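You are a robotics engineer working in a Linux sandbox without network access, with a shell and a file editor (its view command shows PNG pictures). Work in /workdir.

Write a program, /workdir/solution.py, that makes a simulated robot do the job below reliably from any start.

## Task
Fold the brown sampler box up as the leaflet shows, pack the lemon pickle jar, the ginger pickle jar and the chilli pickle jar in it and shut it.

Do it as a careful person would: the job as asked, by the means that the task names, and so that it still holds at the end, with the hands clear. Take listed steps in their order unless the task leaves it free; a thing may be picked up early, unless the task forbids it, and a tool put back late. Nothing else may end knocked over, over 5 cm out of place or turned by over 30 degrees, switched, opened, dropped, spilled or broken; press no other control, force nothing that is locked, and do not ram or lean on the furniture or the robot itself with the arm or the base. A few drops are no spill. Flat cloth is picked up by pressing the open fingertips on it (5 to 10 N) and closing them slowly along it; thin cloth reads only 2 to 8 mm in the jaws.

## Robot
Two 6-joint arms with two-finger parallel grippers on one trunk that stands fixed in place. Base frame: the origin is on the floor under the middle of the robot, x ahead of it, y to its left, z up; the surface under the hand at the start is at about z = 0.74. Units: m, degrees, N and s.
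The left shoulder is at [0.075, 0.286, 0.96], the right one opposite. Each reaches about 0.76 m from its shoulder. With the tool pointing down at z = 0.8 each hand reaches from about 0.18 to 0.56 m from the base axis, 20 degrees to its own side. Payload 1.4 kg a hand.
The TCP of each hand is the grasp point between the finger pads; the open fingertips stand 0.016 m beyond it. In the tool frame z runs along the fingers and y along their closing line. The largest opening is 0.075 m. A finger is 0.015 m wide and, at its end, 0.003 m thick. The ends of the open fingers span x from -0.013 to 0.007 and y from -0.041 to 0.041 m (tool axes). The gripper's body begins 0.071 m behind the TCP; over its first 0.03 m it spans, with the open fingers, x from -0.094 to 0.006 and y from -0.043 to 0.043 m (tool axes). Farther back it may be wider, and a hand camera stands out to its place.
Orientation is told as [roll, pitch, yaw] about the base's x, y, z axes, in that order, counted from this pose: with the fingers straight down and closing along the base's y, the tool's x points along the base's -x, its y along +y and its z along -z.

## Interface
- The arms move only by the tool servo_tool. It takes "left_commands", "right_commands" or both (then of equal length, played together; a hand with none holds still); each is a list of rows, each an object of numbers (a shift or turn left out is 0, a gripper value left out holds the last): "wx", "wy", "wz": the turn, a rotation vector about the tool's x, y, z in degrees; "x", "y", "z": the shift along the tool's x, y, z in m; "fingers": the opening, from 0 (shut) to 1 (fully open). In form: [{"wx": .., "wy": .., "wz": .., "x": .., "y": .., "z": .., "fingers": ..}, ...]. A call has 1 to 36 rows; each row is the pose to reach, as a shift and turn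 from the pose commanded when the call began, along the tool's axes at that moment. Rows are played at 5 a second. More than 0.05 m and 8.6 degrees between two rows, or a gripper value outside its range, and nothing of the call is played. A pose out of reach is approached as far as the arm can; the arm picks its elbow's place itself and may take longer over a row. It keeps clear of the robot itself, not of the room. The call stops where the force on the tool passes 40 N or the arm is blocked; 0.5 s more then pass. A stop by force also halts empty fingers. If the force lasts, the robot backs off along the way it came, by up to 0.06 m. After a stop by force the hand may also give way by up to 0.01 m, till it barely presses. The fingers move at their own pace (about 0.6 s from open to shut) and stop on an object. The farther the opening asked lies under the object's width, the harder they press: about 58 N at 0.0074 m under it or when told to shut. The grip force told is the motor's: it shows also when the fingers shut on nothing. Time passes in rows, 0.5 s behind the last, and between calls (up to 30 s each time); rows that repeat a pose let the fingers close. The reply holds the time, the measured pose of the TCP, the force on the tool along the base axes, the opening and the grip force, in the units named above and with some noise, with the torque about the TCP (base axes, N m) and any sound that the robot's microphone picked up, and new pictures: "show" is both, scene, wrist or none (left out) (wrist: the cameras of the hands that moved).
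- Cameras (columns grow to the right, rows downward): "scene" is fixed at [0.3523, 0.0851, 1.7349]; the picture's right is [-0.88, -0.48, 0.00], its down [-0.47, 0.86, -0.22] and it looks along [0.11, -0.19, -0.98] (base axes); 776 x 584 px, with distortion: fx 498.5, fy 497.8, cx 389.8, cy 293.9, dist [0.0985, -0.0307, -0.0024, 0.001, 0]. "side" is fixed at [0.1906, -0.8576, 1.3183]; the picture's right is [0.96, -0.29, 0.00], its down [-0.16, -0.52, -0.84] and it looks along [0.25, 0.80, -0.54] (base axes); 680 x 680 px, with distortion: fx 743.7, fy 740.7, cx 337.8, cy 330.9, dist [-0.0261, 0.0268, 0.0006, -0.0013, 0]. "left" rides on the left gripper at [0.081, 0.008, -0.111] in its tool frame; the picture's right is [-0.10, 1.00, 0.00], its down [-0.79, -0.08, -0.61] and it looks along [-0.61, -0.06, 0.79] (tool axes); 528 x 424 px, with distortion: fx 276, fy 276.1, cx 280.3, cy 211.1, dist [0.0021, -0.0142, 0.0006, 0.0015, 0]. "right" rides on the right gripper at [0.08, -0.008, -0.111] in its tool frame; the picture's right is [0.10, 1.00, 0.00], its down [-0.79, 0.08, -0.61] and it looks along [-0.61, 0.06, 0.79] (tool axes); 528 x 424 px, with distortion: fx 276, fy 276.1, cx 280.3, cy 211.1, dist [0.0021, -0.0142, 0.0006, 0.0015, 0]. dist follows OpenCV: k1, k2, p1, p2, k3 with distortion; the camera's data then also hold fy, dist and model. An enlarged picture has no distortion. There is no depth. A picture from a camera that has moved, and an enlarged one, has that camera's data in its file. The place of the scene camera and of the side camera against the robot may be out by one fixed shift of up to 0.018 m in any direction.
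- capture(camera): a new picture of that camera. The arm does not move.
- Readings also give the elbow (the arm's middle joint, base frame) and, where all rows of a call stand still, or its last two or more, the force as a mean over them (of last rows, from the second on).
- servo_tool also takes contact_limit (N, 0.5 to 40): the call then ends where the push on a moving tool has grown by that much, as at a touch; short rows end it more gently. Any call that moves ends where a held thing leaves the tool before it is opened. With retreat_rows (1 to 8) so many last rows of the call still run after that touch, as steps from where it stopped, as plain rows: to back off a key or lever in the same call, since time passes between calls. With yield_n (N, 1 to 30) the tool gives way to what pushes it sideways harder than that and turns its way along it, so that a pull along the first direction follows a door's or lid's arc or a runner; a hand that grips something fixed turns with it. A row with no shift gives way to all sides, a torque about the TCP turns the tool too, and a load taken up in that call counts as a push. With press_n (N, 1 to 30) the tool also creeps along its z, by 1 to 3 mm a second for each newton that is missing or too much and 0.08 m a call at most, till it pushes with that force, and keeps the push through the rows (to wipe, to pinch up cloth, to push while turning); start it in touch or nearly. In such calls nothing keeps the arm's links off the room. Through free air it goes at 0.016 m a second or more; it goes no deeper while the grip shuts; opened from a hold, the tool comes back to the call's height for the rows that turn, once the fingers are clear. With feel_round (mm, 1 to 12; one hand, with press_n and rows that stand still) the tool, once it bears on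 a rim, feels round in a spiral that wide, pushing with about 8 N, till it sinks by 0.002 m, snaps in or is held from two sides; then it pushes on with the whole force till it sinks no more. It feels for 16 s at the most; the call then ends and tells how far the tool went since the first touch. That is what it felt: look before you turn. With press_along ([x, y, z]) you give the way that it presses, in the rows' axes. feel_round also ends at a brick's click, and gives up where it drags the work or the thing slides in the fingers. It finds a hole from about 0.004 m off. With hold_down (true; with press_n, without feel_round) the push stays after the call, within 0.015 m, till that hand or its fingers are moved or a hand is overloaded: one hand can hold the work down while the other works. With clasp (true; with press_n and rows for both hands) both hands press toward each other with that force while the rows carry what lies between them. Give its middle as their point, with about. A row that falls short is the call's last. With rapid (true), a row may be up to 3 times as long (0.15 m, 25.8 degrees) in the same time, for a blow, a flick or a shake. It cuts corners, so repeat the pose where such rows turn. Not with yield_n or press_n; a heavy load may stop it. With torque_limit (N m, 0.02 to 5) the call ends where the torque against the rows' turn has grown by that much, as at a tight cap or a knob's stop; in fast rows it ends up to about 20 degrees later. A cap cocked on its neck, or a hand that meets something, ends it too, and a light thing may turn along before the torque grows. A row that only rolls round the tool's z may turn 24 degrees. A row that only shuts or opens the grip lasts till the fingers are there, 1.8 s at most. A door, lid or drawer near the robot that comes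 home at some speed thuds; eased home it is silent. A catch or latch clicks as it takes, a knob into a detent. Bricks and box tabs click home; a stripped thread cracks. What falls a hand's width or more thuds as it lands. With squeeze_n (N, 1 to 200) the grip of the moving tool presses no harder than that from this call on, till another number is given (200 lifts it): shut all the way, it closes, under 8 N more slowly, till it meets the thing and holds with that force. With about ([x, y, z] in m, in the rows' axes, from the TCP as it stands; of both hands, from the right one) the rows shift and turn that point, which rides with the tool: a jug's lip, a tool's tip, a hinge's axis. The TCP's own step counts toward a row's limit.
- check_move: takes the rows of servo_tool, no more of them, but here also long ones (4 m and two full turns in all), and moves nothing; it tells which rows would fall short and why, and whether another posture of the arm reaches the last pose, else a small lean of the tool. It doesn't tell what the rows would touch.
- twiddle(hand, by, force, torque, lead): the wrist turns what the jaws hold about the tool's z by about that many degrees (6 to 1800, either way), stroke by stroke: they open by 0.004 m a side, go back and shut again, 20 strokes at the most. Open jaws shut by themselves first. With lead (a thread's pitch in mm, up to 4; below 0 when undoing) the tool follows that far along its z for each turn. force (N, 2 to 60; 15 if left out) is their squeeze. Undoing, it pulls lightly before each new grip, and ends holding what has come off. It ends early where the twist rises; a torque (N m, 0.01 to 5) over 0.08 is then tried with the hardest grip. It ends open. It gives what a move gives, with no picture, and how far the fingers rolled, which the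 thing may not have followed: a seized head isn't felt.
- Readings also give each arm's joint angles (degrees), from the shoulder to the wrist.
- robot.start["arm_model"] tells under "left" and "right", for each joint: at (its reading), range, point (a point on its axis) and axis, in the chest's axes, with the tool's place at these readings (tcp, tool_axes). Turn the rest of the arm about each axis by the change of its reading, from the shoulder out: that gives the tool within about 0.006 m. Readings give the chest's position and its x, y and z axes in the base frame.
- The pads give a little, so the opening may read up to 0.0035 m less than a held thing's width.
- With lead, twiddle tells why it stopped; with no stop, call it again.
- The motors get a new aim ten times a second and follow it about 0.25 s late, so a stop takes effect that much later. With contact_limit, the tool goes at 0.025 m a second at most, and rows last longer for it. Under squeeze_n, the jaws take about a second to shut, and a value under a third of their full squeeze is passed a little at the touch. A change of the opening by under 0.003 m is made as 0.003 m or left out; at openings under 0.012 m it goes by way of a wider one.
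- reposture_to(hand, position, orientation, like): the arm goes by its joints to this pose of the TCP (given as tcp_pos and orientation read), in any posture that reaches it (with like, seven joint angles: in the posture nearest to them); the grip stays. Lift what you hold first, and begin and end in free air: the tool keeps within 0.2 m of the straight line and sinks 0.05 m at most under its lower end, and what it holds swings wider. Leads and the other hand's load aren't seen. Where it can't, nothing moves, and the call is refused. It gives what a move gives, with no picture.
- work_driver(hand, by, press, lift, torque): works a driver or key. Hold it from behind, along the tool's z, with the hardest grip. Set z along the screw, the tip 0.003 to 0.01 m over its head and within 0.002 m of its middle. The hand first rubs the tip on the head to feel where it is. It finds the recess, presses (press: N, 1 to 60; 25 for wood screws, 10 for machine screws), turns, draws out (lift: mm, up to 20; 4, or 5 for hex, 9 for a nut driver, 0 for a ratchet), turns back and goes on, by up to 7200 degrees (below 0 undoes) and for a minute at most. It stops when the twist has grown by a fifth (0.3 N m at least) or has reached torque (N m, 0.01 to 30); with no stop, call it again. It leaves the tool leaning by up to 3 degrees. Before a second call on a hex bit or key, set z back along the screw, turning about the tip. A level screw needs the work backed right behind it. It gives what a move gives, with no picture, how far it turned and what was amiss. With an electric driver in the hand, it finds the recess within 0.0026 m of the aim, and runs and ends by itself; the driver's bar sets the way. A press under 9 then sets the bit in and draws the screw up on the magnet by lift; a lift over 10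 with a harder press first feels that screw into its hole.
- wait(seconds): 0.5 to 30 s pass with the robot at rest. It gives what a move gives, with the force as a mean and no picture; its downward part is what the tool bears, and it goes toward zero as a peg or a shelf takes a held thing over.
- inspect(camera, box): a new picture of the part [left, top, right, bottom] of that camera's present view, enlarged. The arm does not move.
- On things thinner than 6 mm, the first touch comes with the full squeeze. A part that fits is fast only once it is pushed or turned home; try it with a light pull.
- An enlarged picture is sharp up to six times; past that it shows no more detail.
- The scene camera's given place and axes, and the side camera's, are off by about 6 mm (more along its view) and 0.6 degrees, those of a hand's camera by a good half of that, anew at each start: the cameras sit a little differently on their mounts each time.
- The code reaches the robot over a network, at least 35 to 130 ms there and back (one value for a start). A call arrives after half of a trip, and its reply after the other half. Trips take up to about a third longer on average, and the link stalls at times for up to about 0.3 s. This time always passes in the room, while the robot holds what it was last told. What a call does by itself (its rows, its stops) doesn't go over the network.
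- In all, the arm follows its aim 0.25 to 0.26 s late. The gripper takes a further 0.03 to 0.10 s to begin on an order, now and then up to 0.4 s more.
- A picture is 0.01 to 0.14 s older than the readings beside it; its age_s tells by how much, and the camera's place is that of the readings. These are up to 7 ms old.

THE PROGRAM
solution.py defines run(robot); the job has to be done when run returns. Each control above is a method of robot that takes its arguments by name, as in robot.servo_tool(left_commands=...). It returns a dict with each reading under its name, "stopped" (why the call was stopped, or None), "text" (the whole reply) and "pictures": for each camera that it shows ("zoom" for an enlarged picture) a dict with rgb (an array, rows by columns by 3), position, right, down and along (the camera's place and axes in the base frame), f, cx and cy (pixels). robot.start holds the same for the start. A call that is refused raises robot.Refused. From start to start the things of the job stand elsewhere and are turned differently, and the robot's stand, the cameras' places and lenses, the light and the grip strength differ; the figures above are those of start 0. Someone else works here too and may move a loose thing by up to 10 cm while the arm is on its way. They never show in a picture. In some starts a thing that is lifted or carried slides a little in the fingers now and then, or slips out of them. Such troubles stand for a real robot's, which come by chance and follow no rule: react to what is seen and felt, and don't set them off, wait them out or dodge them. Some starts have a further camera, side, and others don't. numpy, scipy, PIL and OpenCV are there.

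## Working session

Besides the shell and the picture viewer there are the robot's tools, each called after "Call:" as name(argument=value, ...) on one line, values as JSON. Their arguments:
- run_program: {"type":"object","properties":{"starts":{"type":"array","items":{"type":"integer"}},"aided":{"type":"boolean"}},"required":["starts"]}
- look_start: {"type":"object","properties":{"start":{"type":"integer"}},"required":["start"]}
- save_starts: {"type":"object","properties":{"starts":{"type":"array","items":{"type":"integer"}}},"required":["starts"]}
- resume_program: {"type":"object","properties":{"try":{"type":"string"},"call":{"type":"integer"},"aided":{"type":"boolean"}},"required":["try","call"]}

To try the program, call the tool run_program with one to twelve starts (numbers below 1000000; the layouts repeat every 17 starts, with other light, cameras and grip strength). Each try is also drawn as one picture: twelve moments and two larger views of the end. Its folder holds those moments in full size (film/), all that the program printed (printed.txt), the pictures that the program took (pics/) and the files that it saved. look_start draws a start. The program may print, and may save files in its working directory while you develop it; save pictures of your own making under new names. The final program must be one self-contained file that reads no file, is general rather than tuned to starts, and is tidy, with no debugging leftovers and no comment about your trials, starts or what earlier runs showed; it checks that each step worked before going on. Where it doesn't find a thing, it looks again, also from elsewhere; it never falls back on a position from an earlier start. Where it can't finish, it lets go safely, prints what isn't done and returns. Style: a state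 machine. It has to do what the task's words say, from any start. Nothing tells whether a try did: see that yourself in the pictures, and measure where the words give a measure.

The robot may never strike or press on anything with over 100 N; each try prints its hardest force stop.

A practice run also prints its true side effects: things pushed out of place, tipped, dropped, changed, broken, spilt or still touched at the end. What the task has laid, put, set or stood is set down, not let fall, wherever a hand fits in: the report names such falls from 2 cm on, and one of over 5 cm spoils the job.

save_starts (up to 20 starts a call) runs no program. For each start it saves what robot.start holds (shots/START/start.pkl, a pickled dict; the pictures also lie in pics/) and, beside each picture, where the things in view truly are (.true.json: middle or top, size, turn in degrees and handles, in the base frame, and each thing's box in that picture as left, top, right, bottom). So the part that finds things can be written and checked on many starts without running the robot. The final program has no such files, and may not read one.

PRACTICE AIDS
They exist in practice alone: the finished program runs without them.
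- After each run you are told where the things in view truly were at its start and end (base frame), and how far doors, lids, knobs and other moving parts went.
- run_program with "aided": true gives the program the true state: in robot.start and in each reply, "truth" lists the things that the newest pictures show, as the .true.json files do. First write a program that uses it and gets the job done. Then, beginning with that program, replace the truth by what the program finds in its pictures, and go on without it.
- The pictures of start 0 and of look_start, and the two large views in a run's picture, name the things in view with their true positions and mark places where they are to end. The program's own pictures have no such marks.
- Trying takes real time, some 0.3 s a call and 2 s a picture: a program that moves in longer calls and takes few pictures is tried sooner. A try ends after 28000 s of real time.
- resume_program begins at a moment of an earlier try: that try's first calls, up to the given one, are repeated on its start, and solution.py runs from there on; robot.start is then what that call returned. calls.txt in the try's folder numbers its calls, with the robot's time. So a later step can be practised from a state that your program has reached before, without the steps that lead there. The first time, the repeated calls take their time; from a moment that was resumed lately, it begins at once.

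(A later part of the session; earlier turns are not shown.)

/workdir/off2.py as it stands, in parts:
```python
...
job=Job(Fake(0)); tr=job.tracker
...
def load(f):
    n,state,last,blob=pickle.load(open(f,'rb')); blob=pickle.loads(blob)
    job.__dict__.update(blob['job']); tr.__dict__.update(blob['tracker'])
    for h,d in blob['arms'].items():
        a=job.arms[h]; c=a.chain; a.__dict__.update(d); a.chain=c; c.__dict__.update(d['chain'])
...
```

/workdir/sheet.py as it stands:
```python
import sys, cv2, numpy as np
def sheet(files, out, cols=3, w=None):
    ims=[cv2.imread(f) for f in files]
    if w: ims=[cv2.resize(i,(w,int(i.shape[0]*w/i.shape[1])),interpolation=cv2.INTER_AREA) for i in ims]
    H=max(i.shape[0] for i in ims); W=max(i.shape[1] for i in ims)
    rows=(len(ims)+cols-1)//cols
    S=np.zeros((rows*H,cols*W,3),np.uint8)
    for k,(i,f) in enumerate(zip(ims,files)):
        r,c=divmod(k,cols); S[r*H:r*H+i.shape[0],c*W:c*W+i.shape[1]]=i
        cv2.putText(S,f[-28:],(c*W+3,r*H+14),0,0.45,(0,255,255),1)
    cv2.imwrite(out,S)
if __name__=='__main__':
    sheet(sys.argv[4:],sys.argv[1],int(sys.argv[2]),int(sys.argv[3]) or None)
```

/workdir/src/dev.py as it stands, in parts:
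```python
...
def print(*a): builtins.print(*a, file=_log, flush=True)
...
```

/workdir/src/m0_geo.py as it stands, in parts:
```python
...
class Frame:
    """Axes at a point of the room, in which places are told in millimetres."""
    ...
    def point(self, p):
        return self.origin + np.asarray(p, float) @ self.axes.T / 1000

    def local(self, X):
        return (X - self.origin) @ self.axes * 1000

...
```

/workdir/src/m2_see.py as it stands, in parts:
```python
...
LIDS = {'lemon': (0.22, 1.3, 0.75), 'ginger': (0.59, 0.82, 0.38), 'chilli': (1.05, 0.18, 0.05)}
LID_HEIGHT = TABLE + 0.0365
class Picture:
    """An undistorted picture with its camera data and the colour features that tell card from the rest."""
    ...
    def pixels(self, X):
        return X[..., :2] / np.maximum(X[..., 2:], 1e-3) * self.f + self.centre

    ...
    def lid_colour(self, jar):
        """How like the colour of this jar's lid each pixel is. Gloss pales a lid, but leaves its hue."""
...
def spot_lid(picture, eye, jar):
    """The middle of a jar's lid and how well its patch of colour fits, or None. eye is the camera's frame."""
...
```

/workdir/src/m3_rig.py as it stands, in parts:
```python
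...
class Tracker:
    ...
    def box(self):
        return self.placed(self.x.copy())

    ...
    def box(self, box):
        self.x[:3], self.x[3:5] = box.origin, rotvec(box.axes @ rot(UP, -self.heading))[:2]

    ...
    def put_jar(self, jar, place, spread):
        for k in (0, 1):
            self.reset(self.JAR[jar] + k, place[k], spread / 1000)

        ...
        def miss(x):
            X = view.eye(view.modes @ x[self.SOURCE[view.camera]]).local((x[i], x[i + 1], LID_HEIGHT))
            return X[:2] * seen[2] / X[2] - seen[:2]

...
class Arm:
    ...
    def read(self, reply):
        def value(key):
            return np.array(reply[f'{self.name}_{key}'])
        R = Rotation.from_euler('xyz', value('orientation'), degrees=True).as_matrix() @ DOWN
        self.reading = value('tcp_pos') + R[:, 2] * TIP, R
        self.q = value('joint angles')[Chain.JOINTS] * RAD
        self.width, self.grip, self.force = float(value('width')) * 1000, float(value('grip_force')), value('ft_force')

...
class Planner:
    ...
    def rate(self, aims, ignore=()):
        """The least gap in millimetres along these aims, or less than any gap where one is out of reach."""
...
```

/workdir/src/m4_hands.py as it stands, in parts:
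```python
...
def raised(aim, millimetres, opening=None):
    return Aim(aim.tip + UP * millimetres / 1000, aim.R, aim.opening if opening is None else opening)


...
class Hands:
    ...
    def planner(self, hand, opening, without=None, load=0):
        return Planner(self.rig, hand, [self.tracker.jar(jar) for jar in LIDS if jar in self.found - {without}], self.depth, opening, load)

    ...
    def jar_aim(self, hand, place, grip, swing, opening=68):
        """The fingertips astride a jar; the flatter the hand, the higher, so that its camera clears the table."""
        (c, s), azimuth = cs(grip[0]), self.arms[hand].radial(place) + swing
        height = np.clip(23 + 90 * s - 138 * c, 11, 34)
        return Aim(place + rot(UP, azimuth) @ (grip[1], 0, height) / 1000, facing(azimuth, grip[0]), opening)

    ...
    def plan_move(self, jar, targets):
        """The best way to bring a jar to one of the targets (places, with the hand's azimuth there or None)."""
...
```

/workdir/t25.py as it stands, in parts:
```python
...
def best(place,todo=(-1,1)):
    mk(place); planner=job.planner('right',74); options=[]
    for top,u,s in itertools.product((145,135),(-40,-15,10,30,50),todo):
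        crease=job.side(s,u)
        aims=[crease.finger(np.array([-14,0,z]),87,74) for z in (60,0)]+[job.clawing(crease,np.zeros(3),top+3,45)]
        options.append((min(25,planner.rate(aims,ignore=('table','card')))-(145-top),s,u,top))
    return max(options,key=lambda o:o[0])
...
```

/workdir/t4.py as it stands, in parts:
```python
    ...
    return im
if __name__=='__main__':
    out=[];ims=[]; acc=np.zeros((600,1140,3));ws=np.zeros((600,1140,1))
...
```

View /workdir/v/a.png

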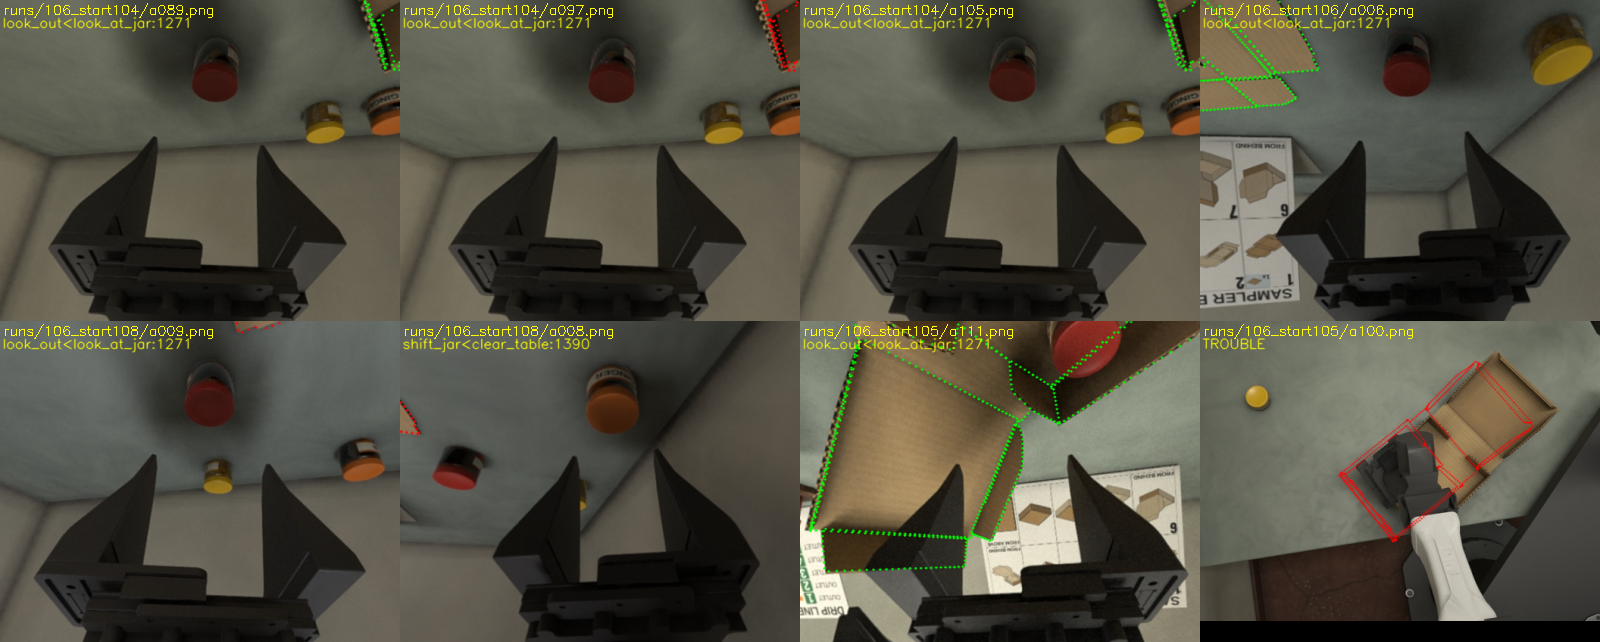

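```bash
cd /workdir && ls runs/106_start106/pics | grep -c true; ls runs/106_start106/ ; cat runs/106_start106/pics/015_left.json | head -c 900; echo; cat off2.py; python3 - <<'E'
from PIL import Image; import numpy as np,glob
for f,(x,y) in (('runs/106_start106/pics/015_left.png',(272,105)),):
    im=np.array(Image.open(f).convert('RGB')); print(im[y-3:y+4,x-3:x+4].reshape(-1,3).mean(0))
E
```

```text
0
a000.png
a001.png
a002.png
a003.png
a004.png
a005.png
a006.png
a007.png
a008.png
a009.png
a010.png
a011.png
a012.png
a013.png
a014.png
a015.png
a016.png
a017.png
a018.png
a019.png
a020.png
a021.png
a022.png
a023.png
a024.png
a025.png
a026.png
a027.png
a028.png
a029.png
a030.png
a031.png
a032.png
a033.png
calls.txt
film
film.png
log.txt
pics
printed.txt
snap000.pkl
snap014.pkl
snap020.pkl
snap029.pkl
snap035.pkl
snap044.pkl
snap050.pkl
snap059.pkl
solution.py
trace.txt
{"position": [0.2398, -0.0538, 0.9487], "right": [0.2587, 0.9505, 0.1719], "down": [0.4181, -0.2706, 0.8672], "along": [0.8708, -0.1524, -0.4675], "f": 276.0, "cx": 280.3, "cy": 211.1, "fy": 276.1, "dist": [0.0021, -0.0142, 0.0006, 0.0015, 0], "model": "radial", "age_s": 0.114}
import pickle,sys,glob,json
exec(''.join(open('/workdir/src/'+f).read()+'\n\n' for f in ('m0_geo.py','m1_box.py','m2_see.py','m3_rig.py','m4_hands.py','m5_job.py')))
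np.set_printoptions(precision=0,suppress=True,linewidth=200)
class Fake:
    def __init__(s,i): s.start=pickle.load(open(f'/workdir/shots/{i}/start.pkl','rb'))
job=Job(Fake(0)); tr=job.tracker
def park(h,aim=None):
    a=job.arms[h]; aim=aim or REST[h]; a.q=a.solve(aim)[0]; a.reading=a.command=(aim.tip,aim.R)
    if aim.opening is not None: a.width=aim.opening
def mk(place,**ang):
    tr.put(*place,1)
    for k,v in ang.items(): tr.expect(k.replace('_',' '),v,1)
def chk(h,aims,show=False):
    a=job.arms[h]; q=None; Q=[]; M=[]; W=[]; w=0
    for aim in aims:
        if aim.tip is None: continue
        q,m,(t,R)=a.solve(aim,q); w=w if aim.opening is None else aim.opening
        q,m=a.chain.inverse(t,R,q); Q.append(q); M.append(min(m,q[2]/RAD-8)); W.append(w)
    P=job.planner(h,max(W)); G={k:round(g.min()*1000) for k,g in P.gaps(np.array(Q)).items()}
    if show:
        for q,m,w in zip(Q,M,W): print('  ',np.degrees(q),round(m),{k:round(g[0]*1000) for k,g in job.planner(h,w).gaps(q[None]).items() if g[0]<.025})
    k=int(np.argmin(M))
    return round(M[k]),G,np.degrees(Q[k])
def brief(r): return 'm%d '%r[0]+(str(r[2]) if r[0]<6 else '')+' '.join('%s%d'%(k[:2],v) for k,v in r[1].items() if v<15 and k not in('card','table'))
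for h in HANDS: park(h)
def load(f):
    n,state,last,blob=pickle.load(open(f,'rb')); blob=pickle.loads(blob)
    job.__dict__.update(blob['job']); tr.__dict__.update(blob['tracker'])
    for h,d in blob['arms'].items():
        a=job.arms[h]; c=a.chain; a.__dict__.update(d); a.chain=c; c.__dict__.update(d['chain'])
_B=np.array([[2,19,-114,11],[-75,16,-88,45],[22,18,-158,22],[92,0,-137,23],[-2,26,-75,32.]]); _B=np.vstack([_B,_B*[1,-1,1,1]])/1000
def body(aim):
    C=aim.tip+_B[:,:3]@aim.R.T; d=np.maximum([-.1,-.43,.807]-C,C-[.15,.43,.852]); return round((np.linalg.norm(np.maximum(d,0),axis=1)+np.minimum(d.max(1),0)-_B[:,3]).min()*1000)
[76.36734694 63.36734694 43.71428571]
```

```bash
cd /workdir && cat > t27.py <<'E'
exec(open('off2.py').read())
from PIL import Image
import os
lay=pickle.load(open('lay.pkl','rb')); print(type(lay), lay[0].keys() if isinstance(lay[0],dict) else lay[0])
E
python3 t27.py | cut -c1-600; cat runs/106_start106/calls.txt | head -22
```

```text
<class 'dict'> dict_keys(['box', 'jars'])
1 2.2 s servo_tool
2 4.3 s servo_tool
3 4.4 s capture
4 8.0 s capture
5 11.8 s servo_tool
6 12.0 s capture
7 16.0 s servo_tool
8 16.1 s capture
9 19.7 s servo_tool
10 23.8 s servo_tool
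11 23.9 s capture
12 28.3 s servo_tool
13 28.4 s capture
14 32.5 s servo_tool
15 32.7 s capture
16 39.2 s servo_tool
17 39.3 s capture
18 39.7 s inspect
19 39.9 s capture
20 40.3 s capture
21 41.5 s servo_tool
22 42.4 s servo_tool
```

```bash
cd /workdir && cat > t27.py <<'E'
exec(open('off2.py').read())
from PIL import Image
import os
lay=pickle.load(open('lay.pkl','rb'))
def pics():
    for d in sorted(glob.glob('runs/*_start*')):
        no=int(d.split('/')[1][:3]); st=int(d.split('start')[1])
        if no<75 or not os.path.exists(d+'/snap000.pkl'): continue
        for f in sorted(glob.glob(d+'/pics/*.png')):
            n=int(os.path.basename(f)[:3]); cam=f[:-4].split('_')[-1]
            if n<=16 and cam in('left','right','scene'): yield f,st,cam
    for i in range(17):
        for cam in('left','right','scene'): yield f'shots/{i}/pics/000_{cam}.png',i,cam
def loadpic(f):
    j=json.load(open(f[:-4]+'.json')); j['rgb']=np.array(Image.open(f).convert('RGB')); p=Picture(j); return p,Frame(p.position,p.axes)
if __name__=='__main__':
    print(lay[0]['jars']); S=collections.defaultdict(list); miss=[]; false=[]; n=0
    for f,st,cam in pics():
        p,eye=loadpic(f); J=lay[st%17]['jars']
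        for jar in LIDS:
            true=np.r_[(J[jar] if isinstance(J,dict) else J[list(LIDS).index(jar)])[:2],LID_HEIGHT]; X=eye.local(true)/1000; uv=p.pixels(X); r=spot_lid(p,eye,jar); n+=1
            if r is not None and np.linalg.norm(r[0][:2]-true[:2])<.02+.12*X[2]:
                uv=p.pixels(eye.local(r[0])/1000).round().astype(int); 
                if (uv>3).all(): S[jar].append(np.r_[p.rgb[uv[1]-2:uv[1]+3,uv[0]-2:uv[0]+3].reshape(-1,3).mean(0),r[1]*100])
            elif r is not None: false.append((f,jar,r[0].round(2).tolist(),round(r[1],2)))
            elif X[2]>0 and 25<uv[0]<p.rgb.shape[1]-25 and 25<uv[1]<(p.rgb.shape[0]-25 if cam=='scene' else 190): miss.append((f,jar,uv))
    for jar,s in S.items():
        s=np.array(s); print(jar,len(s),'r-b',np.percentile(s[:,0]-s[:,2],[0,2,10,50,100]),'fit',np.percentile(s[:,3],[0,2,10,50]))
    print(n,len(miss),len(false)); [print(x) for x in false]
    T=[]
    for f,jar,uv in miss[:60]:
        p,_=loadpic(f); t=cv2.getRectSubPix(p.rgb[:,:,::-1].copy(),(130,130),tuple(map(float,uv))); cv2.putText(t,f.split('/')[1][:3]+'/'+f.split('/')[1].split('start')[-1]+' '+os.path.basename(f)[1:5]+jar[0],(1,10),0,.35,(0,255,255)); T.append(t)
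    T+=[T[0]*0]*(-len(T)%12); cv2.imwrite('v/a.png',np.vstack([np.hstack(T[i:i+12]) for i in range(0,len(T),12)]))
E
time python3 t27.py
```

```text
{'lemon': [0.472, 0.058], 'ginger': [0.641, -0.131], 'chilli': [0.616, 0.123]}
lemon 182 r-b [ 79.  84. 108. 127. 180.] fit [51. 56. 63. 76.]
chilli 181 r-b [ 56.  62.  73.  90. 119.] fit [55. 59. 66. 87.]
ginger 185 r-b [ 64.  79.  96. 123. 181.] fit [51. 53. 65. 83.]
801 6 17
('runs/076_start5/pics/006_right.png', 'chilli', [0.82, 0.05, 0.78], 0.79)
('runs/076_start5/pics/009_right.png', 'ginger', [0.69, 0.15, 0.78], 0.61)
('runs/076_start9/pics/015_left.png', 'ginger', [0.68, -0.03, 0.78], 0.83)
('runs/076_start9/pics/015_left.png', 'chilli', [0.65, 0.23, 0.78], 0.88)
('runs/099_start22/pics/006_right.png', 'lemon', [0.51, 0.26, 0.78], 0.74)
('runs/099_start22/pics/006_right.png', 'chilli', [0.82, 0.05, 0.78], 0.79)
('runs/099_start22/pics/009_right.png', 'lemon', [0.5, 0.29, 0.78], 0.62)
('runs/099_start22/pics/009_right.png', 'ginger', [0.68, 0.14, 0.78], 0.65)
('runs/103_start22/pics/006_right.png', 'lemon', [0.52, 0.26, 0.78], 0.74)
('runs/103_start22/pics/006_right.png', 'chilli', [0.83, 0.05, 0.78], 0.82)
('runs/103_start22/pics/009_right.png', 'lemon', [0.5, 0.29, 0.78], 0.64)
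('runs/103_start22/pics/009_right.png', 'ginger', [0.68, 0.14, 0.78], 0.64)
('runs/106_start102/pics/009_right.png', 'chilli', [0.67, 0.17, 0.78], 0.53)
('runs/106_start107/pics/006_right.png', 'lemon', [0.51, 0.25, 0.78], 0.78)
('runs/106_start107/pics/006_right.png', 'chilli', [0.8, 0.04, 0.78], 0.87)
('runs/106_start107/pics/009_right.png', 'ginger', [0.67, 0.14, 0.78], 0.68)
('shots/16/pics/000_right.png', 'lemon', [0.52, 0.23, 0.78], 0.75)
real	0m18.134s
user	0m17.403s
sys	0m1.634s
```

View /workdir/v/a.png

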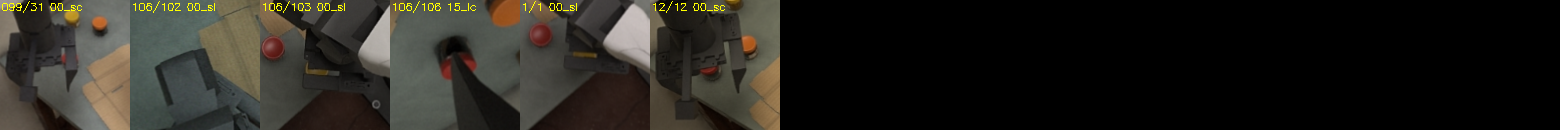

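```bash
cd /workdir && cat > t28.py <<'E'
from t27 import *
def find(d,a):
    ref=cv2.imread(f'{d}/a{a:03d}.png'); best=None
    for f in glob.glob(d+'/pics/*_[lr]*.png'):
        p,eye=loadpic(f); e=np.abs(p.rgb[60:,:,::-1].astype(int)-ref[60:]).mean()
        if best is None or e<best[0]: best=e,f
    return best[1]
if __name__=='__main__':
  for d,a,(x,y) in(('runs/106_start106',6,(272,102)),('runs/106_start104',89,(283,110)),('runs/106_start108',9,(275,112))):
    f=find(d,a); p,eye=loadpic(f); print(f,p.rgb[y-3:y+4,x-3:x+4].reshape(-1,3).mean(0),round(p.redness[y,x],2),round((p.warmth-.3*p.redness)[y,x],2),p.lid_colour('chilli')[y,x],spot_lid(p,eye,'chilli'))
E
python3 t28.py
```

```text
runs/106_start106/pics/021_left.png [65. 22. 17.] 0.9 0.23 0.435431 None
runs/106_start104/pics/270_right.png [56. 22. 16.] 0.79 0.25 0.0 None
runs/106_start108/pics/033_right.png [63. 22. 17.] 0.88 0.19 0.053166706 None
```

```bash
cd /workdir && grep -n -E "pick|set_down|look_at" runs/106_start105/trace.txt | head -20; grep -n -A12 "== pack call 257" runs/106_start105/log.txt | cut -c1-200; python3 sheet.py v/a.png 3 528 runs/106_start105/a098.png runs/106_start105/a099.png runs/106_start105/a100.png runs/106_start105/a101.png runs/106_start105/a102.png runs/106_start105/a097.png
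```

```text
154:262 travel<pick:1280 l tip[ 255. -132.   68.] F[-1.  7.  0.] |7| w74.8 g0
155:264 pick<pack_jar:1846 l tip[ 255. -141.   13.] F[-1. 11.  2.] |12| w67.8 g0
156:265 pinch<pick:1286 l tip[ 256. -142.   14.] F[ 1. -4.  2.] |4| w42.9 g57
157:266 set_down<pack_jar:1847 l tip[-29. -43.  17.] F[-0.  1.  7.] |7| w42.7 g57
158:267 set_down<pack_jar:1847 l tip[-29. -39.  97.] F[-0.  0. -1.] |1| w53.7 g0
160:272 travel<pick:1280 l tip[ 166. -171.   67.] F[-0.  2.  2.] |3| w74.8 g0
161:274 pick<pack_jar:1846 l tip[ 163. -187.   10.] F[ -1. -10.  -2.] |11| w67.8 g0
162:275 pinch<pick:1286 l tip[ 162. -187.    9.] F[-1. -5. -1.] |5| w42.9 g57
163:276 set_down<pack_jar:1847 l tip[ 24. -23.  56.] F[-0.  0.  6.] |6| w42.9 g57
81:== pack call 257 t586 cpu84
82-  a93 S find_jars<pack:1829 s0.90 z1 lid=39-6 Nwi=90+8
83-  a94 L look_out<look_at_jar:1271 NONE
84-  a95 L pick<pack_jar:1846 NONE
85-  a96 L pack_jar:1849 s0.83 z6 bac=16+2 lid=39-2 FBea=89+1
86-  a99 L pick<pack_jar:1846 NONE
87-   ! set_down<pack_jar:1847 stopped in row 19 (left hand): the force on the tool passed its limit at 46 N
88-TROUBLE stopped in row 19 (left hand): the force on the tool passed its limit at 46 N (the readings are from after the stop); the commanded pose is now the measured one [('pack', 1839), ('pack_jar'
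89-  a100-102  top=90-13 inn=89+12 box(355 -72 80 t0) err(44 40 -5.3)
90-pack: stopped in row 19 (left hand): the force on the tool passed its limit at 46 N (the readings are from after the stop); the commanded pose is now the measured one
91-== recover call 279 t622 cpu92
92-   ! free_hand:1933 stopped in row 1 (left hand): the force on the tool changed by as much as was asked; the commanded pose now lies on the row's line, as far along as the tool got
93-  a103 S look_round:1973 0:25.3/0.80 bac=14+14 lid=40-12 NBea=89+4 err(4 1 -0.1)
```

View /workdir/v/a.png

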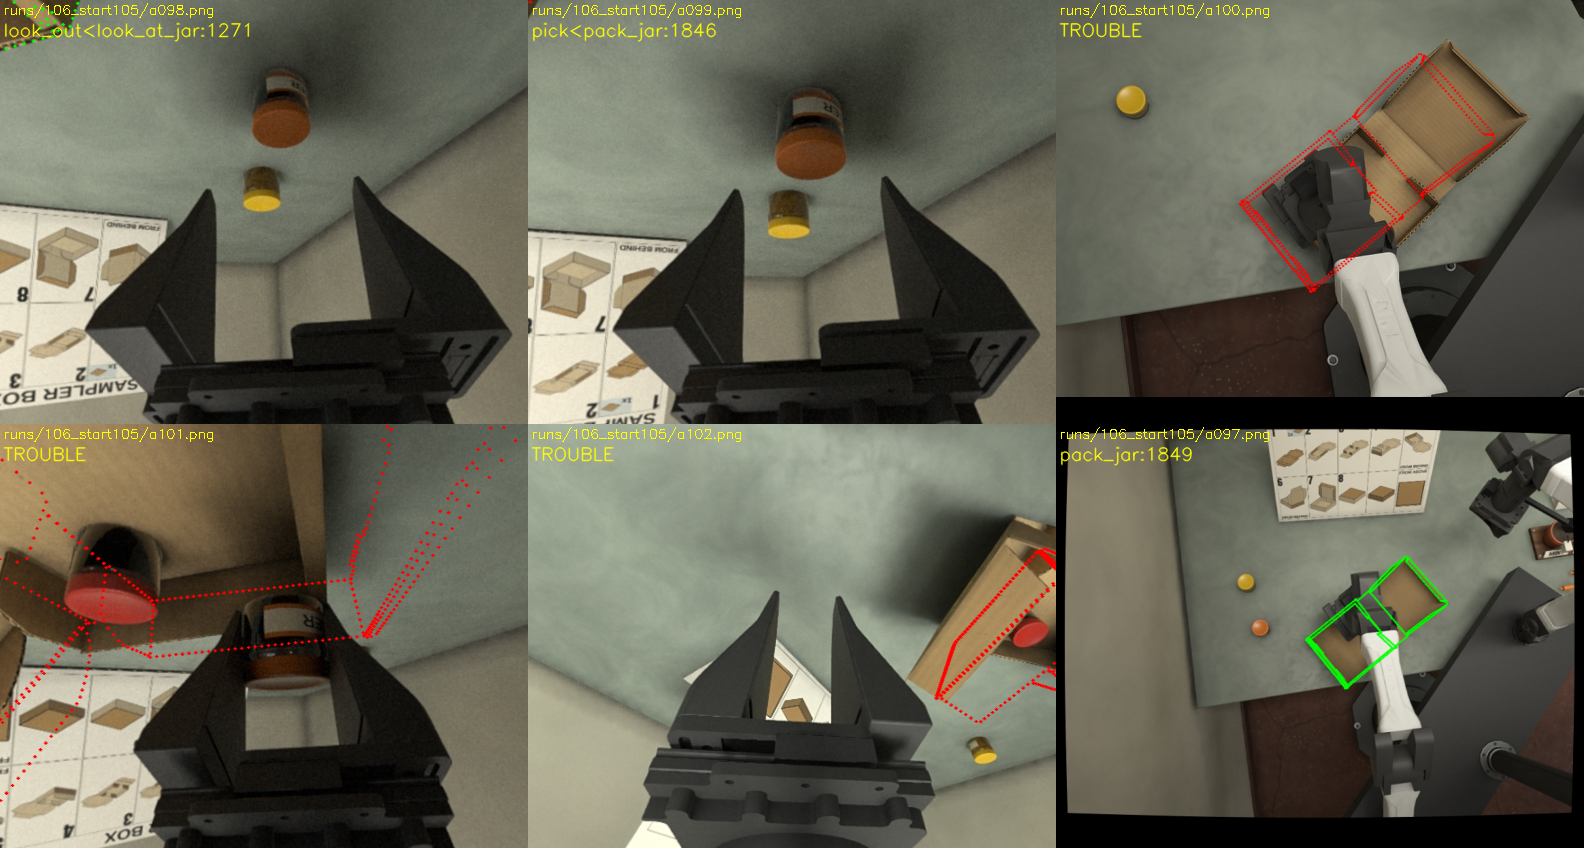

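```bash
cd /workdir && ls runs/106_start105/film; cat runs/106_start105/printed.txt | head; sed -n 266,282p runs/106_start105/calls.txt; cat > t29.py <<'E'
exec(open('off2.py').read())
load('runs/106_start105/snap257.pkl')
print(tr.box.origin,tr.heading)
jar='ginger'; job.done.add('chilli'); tr.put_jar('chilli',tr.box.point((-30,-42,0)),1)
m=job.plan_move(jar,[(tr.box.point((26,-12,3)),tr.heading-90)]); print(m)
hand,begin,shares=m.hand,tr.jar(jar),np.linspace(0,1,12)
def between(k,height):
    swing=m.swing+(m.last_swing-m.swing)*k
    return raised(job.jar_aim(hand,begin+(m.place-begin)*k,m.grip,swing,0),height)
P=job.planner(hand,46,jar,.024)
for h in(18,52,66): print(h,P.rate([between(k,h) for k in shares],ignore=('table','wall')),[round(P.rate([between(k,h)],ignore=('table','wall'))) for k in shares])
E
python3 t29.py
```

```text
00_0s.png
01_26s.png
02_53s.png
03_83s.png
04_109s.png
05_167s.png
06_266s.png
07_337s.png
08_419s.png
09_508s.png
10_637s.png
11_734s.png
266 606.4 s servo_tool
267 608.3 s servo_tool
268 608.4 s capture
269 608.7 s capture
270 612.8 s servo_tool
271 612.9 s capture
272 613.9 s servo_tool
273 614.0 s capture
274 615.8 s servo_tool
275 617.4 s servo_tool
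276 621.9 s servo_tool
277 621.9 s inspect
278 622.0 s capture
279 622.1 s capture
280 623.3 s servo_tool
281 624.4 s servo_tool
282 625.2 s servo_tool
[ 0. -0.  1.] 74.55171716441147
Move(hand='left', grip=(30, 5), swing=0, place=array([ 0., -0.,  1.]), last_swing=np.float64(25.512475746394728))
18 -21.177656846943375 [38, 38, 38, 32, 17, 3, -15, -21, -9, -6, 5, 7]
52 -9.847876610350104 [38, 38, 38, 38, 27, 9, -6, -10, -3, 8, 17, 26]
66 -1000 [-1000, 38, 38, 38, 34, 18, 7, 4, 8, 17, 27, 35]
```

```bash
cd /workdir && cat runs/106_start107/log.txt | cut -c1-170 | grep -v "^== \(claw\|side\|pinch\)"; cat src/dry.py
```

```text
== survey call 0 t0 cpu1
  a0 S survey:1371 s0.82 z0 box(308 -92 46 t0) err(5 17 1.2)
  a1 R survey:1378 s0.76 z5 err(-3 15 1.3)
  a2 R survey:1378 s0.76 z4 err(-5 12 1.1)
  a3 L survey:1378 s0.71 z2 err(-4 8 1.1)
== clear_table call 14 t31 cpu7
  a8 R claw_wall:1471 0:3.5/0.70 [Fwa 28] Fwa=26+2 err(-6 8 0.9)
  a10 R claw_wall:1471 0:3.6/0.68 [Fwa 41] Fwa=45-3 box(313 -97 46 t0) err(-10 8 0.8)
  a12 R pinch_wall:1482 0:5.2/0.69 Fwa=87-1 err(-9 6 0.5)
  a13 SR carry<pinch_wall:1483 0:19.3/0.70 box(407 -55 55 t0) err(-5 7 0.3)
== bend_wall call 41 t90 cpu11
  a15 RS bend_wall:1498 0:20.1/0.70 [Fwa 70] Fwa=85-15 FFea=-7+7 FBea=-7+7 box(410 -52 55 t0)
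  a17 SR approach<claw_wall:1457 0:26.1/0.69 Fwa=85-12
  a19 R claw_wall:1471 0:5.1/0.69 [Nwa 20] Nwa=27-7
   ! claw_wall:1468 stopped in row 7 (right hand): the held thing left the tool
  a21 R claw_wall:1471 0:6.0/0.70 [Nwa 50] Nwa=54-4 box(409 -56 56 t0)
  a23 R pinch_wall:1482 0:2.1/0.52 15:2.3/0.53 Nwa=86-3 box(412 -57 55 t0)
== bend_wall call 70 t161 cpu16
  a24 RS bend_wall:1498 0:23.1/0.63 15:22.9/0.63 [Nwa 79] Fwa=85-9 Nwa=85-7 NFea=-8+8 NBea=-8+8 box(417 -59 55 t0)
== back_ears call 75 t182 cpu18
  a27 SR carry<place_tray:1516 0:10.2/0.78 Fwa=78-2 box(420 -61 55 t1) err(-10 9 0.1)
  a29 L approach<hold_down:1127 0:3.0/0.65 15:3.0/0.65
  a30 R approach<fold_ear:1530 0:4.4/0.59 15:4.4/0.59 Nwa=85-4
  a31 RS fold_ear:1533 0:25.6/0.71 [NBea 92] Fwa=79-5 Nwa=75-3 NBea=90+2
  a33 R approach<fold_ear:1530 0:4.7/0.59 15:4.7/0.60
  a34 RS fold_ear:1533 0:22.0/0.71 [FBea 92] Fwa=74-4 FBea=90+2 box(423 -62 56 t0)
== front_ears call 99 t237 cpu30
  a37 L approach<fold_ear:1530 0:5.2/0.68 Fwa=84+0 box(426 -64 55 t0) err(-13 10 0.9)
  a38 LS fold_ear:1533 0:23.1/0.78 [NFea 82] NFea=80+1 err(-9 8 0.5)
  a40 L approach<fold_ear:1530 0:2.0/0.71 Fwa=84-3
  a41 LS fold_ear:1533 0:19.6/0.70 [FFea 87] Fwa=84-0 FFea=91-4 FBea=90-2
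== roll_front call 116 t274 cpu36
  a43 SR carry<roll_front:1609 0:15.6/0.70 bac=4-4 Fwa=86-3 box(363 -122 53 t4) err(-14 6 0.5)
  a45 L approach<get_under_front:1589 0:1.3/0.51 15:3.1/0.66 err(-18 7 -3.0)
  a46 L approach<get_under_front:1592 0:3.2/0.60 15:1.8/0.55 Nwa=86-5 err(-19 1 -1.8)
  a47 L roll_front:1631 0:7.0/0.77 fro=90+2 top=70-6 inn=110+6 bac=0+0 Fwa=88+1 FFea=90+0 Nwa=88+2 NFea=90-2 box(357 -130 52 t0) err(-14 7 -0.4)
== lock_front call 137 t324 cpu39
  a48 R approach<lock_front:1645 0:5.4/0.83 Fwa=89-3 FFea=90-3
TROUBLE the tabs did not click into their slots [('lock_front', 1653)]
  a49-51  top=72-9 inn=108+6 box(355 -127 52 t0) err(-11 5 0.2)
lock_front: the tabs did not click into their slots
== recover call 160 t359 cpu40
  a52 S look_round:1973 0:19.0/0.84 [fro 88] [top 92] [inn 85] top=72+20 Fwa=89+2 NFea=90+3 NBea=90-6
  a53 LS look_round:1977 0:28.0/0.87 [fro 89] [top 93] [inn 84] fro=90-1 inn=107-23 FFea=90+2 Nwa=88-4
== clear_table call 173 t387 cpu49
  a56 L look_out<look_at_jar:1271 NONE
  a57 L pick<shift_jar:1339 NONE
== clear_table call 179 t399 cpu52
  a59 L look_out<look_at_jar:1271 NONE
  a60 L pick<shift_jar:1339 NONE
  a61 L shift_jar<clear_table:1390 NONE
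== clear_table call 190 t417 cpu54
== roll_front call 191 t417 cpu55
  a63 R approach<take_far_wall:1152 0:8.9/0.76 top=72+11 inn=107-17 NBea=90-2
  a64 SR carry<roll_front:1609 0:13.0/0.69 Fwa=92+1 err(-15 5 0.1)
  a66 L roll_front:1631 0:7.0/0.79 top=71-7 inn=110+6 Fwa=88+0 Nwa=88+2
   ! press_far_wall<roll_front:1633 stopped in row 1 (left hand): the held thing left the tool
== lock_front call 211 t454 cpu57
  a67 R approach<lock_front:1645 0:3.4/0.81 fro=90+2 Fwa=89-2
TROUBLE the tabs did not click into their slots [('lock_front', 1653)]
  a68-70  top=74-10 inn=106+8
lock_front: the tabs did not click into their slots
== recover call 234 t488 cpu58
  a71 S look_round:1973 0:18.9/0.85 [fro 88] [top 91] [inn 86] top=73+18 Fwa=89+2 NFea=90+8 NBea=90-6
  a72 LS look_round:1977 0:28.1/0.87 [fro 89] [top 93] [inn 84] inn=106-22 Nwa=88-3
== clear_table call 247 t516 cpu66
== roll_front call 248 t516 cpu67
  a75 R approach<take_far_wall:1152 0:8.6/0.75 top=73+10 inn=106-13 NBea=90-4
  a76 SR carry<roll_front:1609 0:13.2/0.68 Fwa=92+1
  a78 L roll_front:1631 0:6.4/0.76 top=73-9 inn=107+9 Fwa=88+0 Nwa=88+2 NFea=90+0
== lock_front call 267 t552 cpu69
  a79 R approach<lock_front:1645 0:3.2/0.80 FFea=90-0
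   ! lock_front:1647 heard: click, click
== back_wall call 273 t564 cpu70
  a80 L approach<take_front_wall:1161 0:7.8/0.75 top=80-3 inn=99+3 FBea=90-5
  a81 SL carry<back_wall:1687 0:18.7/0.61 15:18.6/0.61 box(432 -40 48 t2) err(-18 4 0.5)
  a83 SL back_wall:1694 0:8.3/0.68 [bac 29] bac=29+1 FBea=89-1 box(438 -45 47 t4) err(-20 2 -0.6)
== crease_lid call 284 t581 cpu73
  a85 SL carry<crease_lid:1709 0:10.2/0.69 NBea=89-1 box(441 -35 61 t5)
  a87 SR approach<crease_lid:1716 0:5.4/0.52 15:5.4/0.52 lid=-1+6 box(445 -42 62 t25) err(-20 6 -1.8)
  a89 SR approach<crease_lid:1716 0:11.4/0.53 15:11.6/0.53
  a91 SRL crease_lid:1735 0:12.3/0.73 [lid 53] inn=102-0 lid=49+4 fla=1-4 box(445 -40 61 t4)
== wings call 301 t608 cpu80
  a94 SL carry<wings:1747 0:10.8/0.51 15:10.5/0.50 fro=90-1 box(441 -40 61 t5)
  a98 SR bend_wing:1774 0:31.1/0.77 lid=40+4 fla=-1-2 Nwi=64+0 box(439 -35 60 t1) err(-17 4 0.0)
TROUBLE a pose is out of reach [('wings', 1754), ('squeeze_wing', 1787), ('go', 1023)]
  a101-103 
wings: a pose is out of reach
== recover call 318 t637 cpu84
  a104 S look_round:1973 0:25.2/0.86 top=77+0 bac=26-0 lid=40-1 Nwi=64-5
== clear_table call 331 t662 cpu86
== wings call 332 t662 cpu87
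  a109 SL carry<wings:1747 0:24.4/0.67 box(439 -40 61 t2)
TROUBLE a pose is out of reach [('wings', 1754), ('squeeze_wing', 1787), ('go', 1023)]
  a112-114 
END call 345 t679 cpu90
# offline dry run: perfect robot that teleports; reports joint margins and gaps per move
exec(open('/workdir/off2.py').read())
import inspect as _i
OFF=sum(open('/workdir/src/'+f).read().count('\n')+2 for f in ('m0_geo.py','m1_box.py','m2_see.py','m3_rig.py','m4_hands.py'))
def require(c,p): pass
def move(s,ways,**k):
    fr=[f for f in _i.stack() if hasattr(Job,f.function) and not hasattr(Hands,f.function)][0]
    for h,aims in ways.items():
        a=job.arms[h]; A=[x for x in aims if x.tip is not None]
        for x in aims:
            if x.opening is not None: a.width=max(x.opening,2)
        a.grip=30
        if not A: continue
        r=chk(h,[A[0]._replace(opening=a.width if A[0].opening is None else A[0].opening)]+A[1:]); park(h,A[-1]._replace(opening=None))
        if r[0]<6 or min(v for k,v in r[1].items() if k not in('card','table'))<12: print('  %s:%d %s %s'%(fr.function,fr.lineno-OFF,h[0],brief(r)))
    s.heard='click'
Rig.move=move; Rig.wait=lambda s,t:None
Hands.travel=lambda s,h,goal,carrying=None: s.go(h,[goal])
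Hands.see_jars=lambda s,c:set(LIDS); Hands.look=lambda s,c:True; Hands.search=lambda s,h:None
def dry(first,last,place,**ang):
    for n in NAMES[1:]: tr.expect(n,0,1)
    mk(place,**ang); job.done=set(); job.pinching=set(); st=getattr(job,first)
    for h in HANDS: park(h)
    while st:
        n=st.__name__; st=st()
        if n==last: break
WALLS=dict(near_wall=76,far_wall=76); EARS=dict(WALLS,near_back_ear=92,far_back_ear=92,near_front_ear=80,far_front_ear=80)
TRAY=dict(EARS,near_wall=90,far_wall=90,near_front_ear=90,far_front_ear=90,front=90,top=80,inner=100)
exec(sys.argv[1])
```

```bash
cd /workdir && grep -E "roll_front:16[23]|lock_front" runs/106_start107/trace.txt | grep -v -E "travel|press_far|let_go" | cut -c1-100; for s in 104 105 109; do echo $s; grep -E "roll_front:16(2[5-9]|3)|lock_front" runs/106_start$s/trace.txt | grep -v -E "travel|press_far|let_go"| cut -c1-100; done; python3 sheet.py v/a.png 3 528 runs/106_start107/a048.png runs/106_start107/a067.png runs/106_start107/a079.png runs/106_start107/a050.png runs/106_start107/a051.png runs/106_start107/a069.png
```

```text
131 roll_front:1621 l tip[74. 22. 46.] F[ 0. -0. -1.] |1| w60.0 g0
132 roll_front:1622 l tip[70. 21. 22.] F[-0.  0.  5.] |5| w31.3 g1
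133 roll_front:1625 l tip[81. 21. 16.] F[-4.  2.  6.] |8| w9.0 g56
135 roll_front:1632 l tip[81. 30. 25.] F[-3. -1. -0.] |3| w8.7 g47
140 lock_front:1647 r tip[ 82. -49.  53.] F[ 1. -1. 17.] |17| w0.0 g42
141 lock_front:1650 r tip[ 82. -49.  52.] F[-2.  1. 22.] |22| w0.0 g42
143 lock_front:1650 r tip[ 82. -50.  51.] F[-1.  2. 26.] |26| w0.0 g42
145 lock_front:1650 r tip[ 81. -48.  50.] F[-2.  0. 28.] |28| w0.0 g42
147 lock_front:1650 r tip[ 81. -48.  49.] F[-1.  2. 29.] |30| w0.0 g42
149 lock_front:1650 r tip[ 80. -48.  48.] F[-2.  1. 29.] |29| w0.0 g43
151 lock_front:1650 r tip[ 80. -49.  49.] F[ 1.  0. 30.] |30| w0.0 g42
153 lock_front:1650 r tip[ 80. -48.  48.] F[ 1.  1. 32.] |32| w0.0 g42
155 lock_front:1650 r tip[ 80. -48.  48.] F[ 2.  1. 31.] |31| w0.0 g42
157 lock_front:1652 r tip[ 82. -48.  95.] F[-3.  1. -2.] |3| w0.0 g43
204 roll_front:1621 l tip[76. 25. 43.] F[ 0. -1. -1.] |2| w59.7 g0
205 roll_front:1622 l tip[76. 24. 19.] F[ 1.  3. -0.] |3| w31.6 g0
206 roll_front:1625 l tip[83. 23. 11.] F[-6. -4. -0.] |7| w8.7 g56
208 roll_front:1632 l tip[82. 33. 23.] F[-1. -3. -2.] |4| w8.4 g56
214 lock_front:1647 r tip[ 80. -47.  54.] F[-2.  2. 19.] |20| w0.0 g43
215 lock_front:1650 r tip[ 79. -47.  53.] F[ 2. -1. 24.] |24| w0.0 g42
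217 lock_front:1650 r tip[ 78. -46.  52.] F[ 1. -0. 29.] |29| w0.0 g43
219 lock_front:1650 r tip[ 78. -45.  50.] F[-1.  1. 30.] |31| w0.0 g42
221 lock_front:1650 r tip[ 78. -45.  49.] F[ 1.  0. 31.] |31| w0.0 g43
223 lock_front:1650 r tip[ 77. -45.  48.] F[-2. -0. 31.] |31| w0.0 g42
225 lock_front:1650 r tip[ 77. -45.  48.] F[ 2. -0. 31.] |31| w0.0 g43
227 lock_front:1650 r tip[ 76. -45.  47.] F[-1.  1. 30.] |30| w0.0 g43
229 lock_front:1650 r tip[ 77. -45.  48.] F[ 1.  0. 31.] |31| w0.0 g43
231 lock_front:1652 r tip[ 79. -46.  95.] F[-0.  0. -2.] |2| w0.0 g43
261 roll_front:1621 l tip[74. 18. 46.] F[ 0. -2. -1.] |2| w60.0 g0
262 roll_front:1622 l tip[74. 17. 22.] F[-0.  1.  2.] |2| w31.0 g0
263 roll_front:1625 l tip[82. 16. 14.] F[-5. -4.  0.] |6| w8.7 g56
265 roll_front:1632 l tip[81. 33. 22.] F[ 0. -1. -0.] |1| w9.3 g10
270 lock_front:1647 r tip[ 80. -46.  53.] F[-1.  1. 19.] |19| w0.0 g42
271 lock_front:1652 r tip[ 80. -46.  95.] F[-2. -0. -2.] |3| w0.0 g42
104
148 roll_front:1625 l tip[78. 24. 16.] F[-7. -2.  7.] |10| w8.9 g56
150 roll_front:1632 l tip[80. 42. 21.] F[-1. -4.  0.] |4| w9.2 g8
155 lock_front:1647 r tip[ 83. -47.  53.] F[-2.  2. 13.] |13| w0.0 g43
156 lock_front:1652 r tip[ 81. -45.  98.] F[-1. -0. -2.] |2| w0.0 g42
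105
136 roll_front:1625 l tip[81. 21. 17.] F[-4. -3.  9.] |10| w8.9 g57
138 roll_front:1632 l tip[80. 32. 24.] F[-1. -6. -3.] |7| w8.9 g26
143 lock_front:1647 r tip[ 83. -49.  54.] F[ 2. -1. 15.] |15| w0.0 g43
144 lock_front:1650 r tip[ 83. -49.  53.] F[ 2.  0. 23.] |23| w0.0 g43
146 lock_front:1650 r tip[ 83. -49.  52.] F[ 1. -0. 25.] |25| w0.0 g43
148 lock_front:1650 r tip[ 83. -48.  52.] F[ 1. -1. 27.] |27| w0.0 g43
150 lock_front:1650 r tip[ 83. -47.  51.] F[-3.  1. 29.] |29| w0.0 g43
152 lock_front:1650 r tip[ 83. -47.  50.] F[-1.  0. 31.] |31| w0.0 g42
154 lock_front:1650 r tip[ 84. -47.  51.] F[-1.  0. 31.] |31| w0.0 g43
156 lock_front:1650 r tip[ 83. -47.  49.] F[-1.  1. 32.] |32| w0.0 g44
158 lock_front:1650 r tip[ 83. -47.  49.] F[-2.  1. 31.] |31| w0.0 g43
160 lock_front:1652 r tip[ 81. -47.  98.] F[-5.  2. -1.] |6| w0.0 g43
109
145 roll_front:1625 l tip[78. 21. 14.] F[-6. -2.  6.] |9| w8.9 g57
147 roll_front:1632 l tip[79. 32. 23.] F[-1. -4.  0.] |4| w9.2 g6
152 lock_front:1647 r tip[ 82. -47.  51.] F[-3.  2. 14.] |14| w0.0 g44
153 lock_front:1650 r tip[ 82. -47.  50.] F[-3.  0. 20.] |20| w0.0 g44
155 lock_front:1652 r tip[ 81. -48.  95.] F[-4.  1. -1.] |4| w0.0 g44
```

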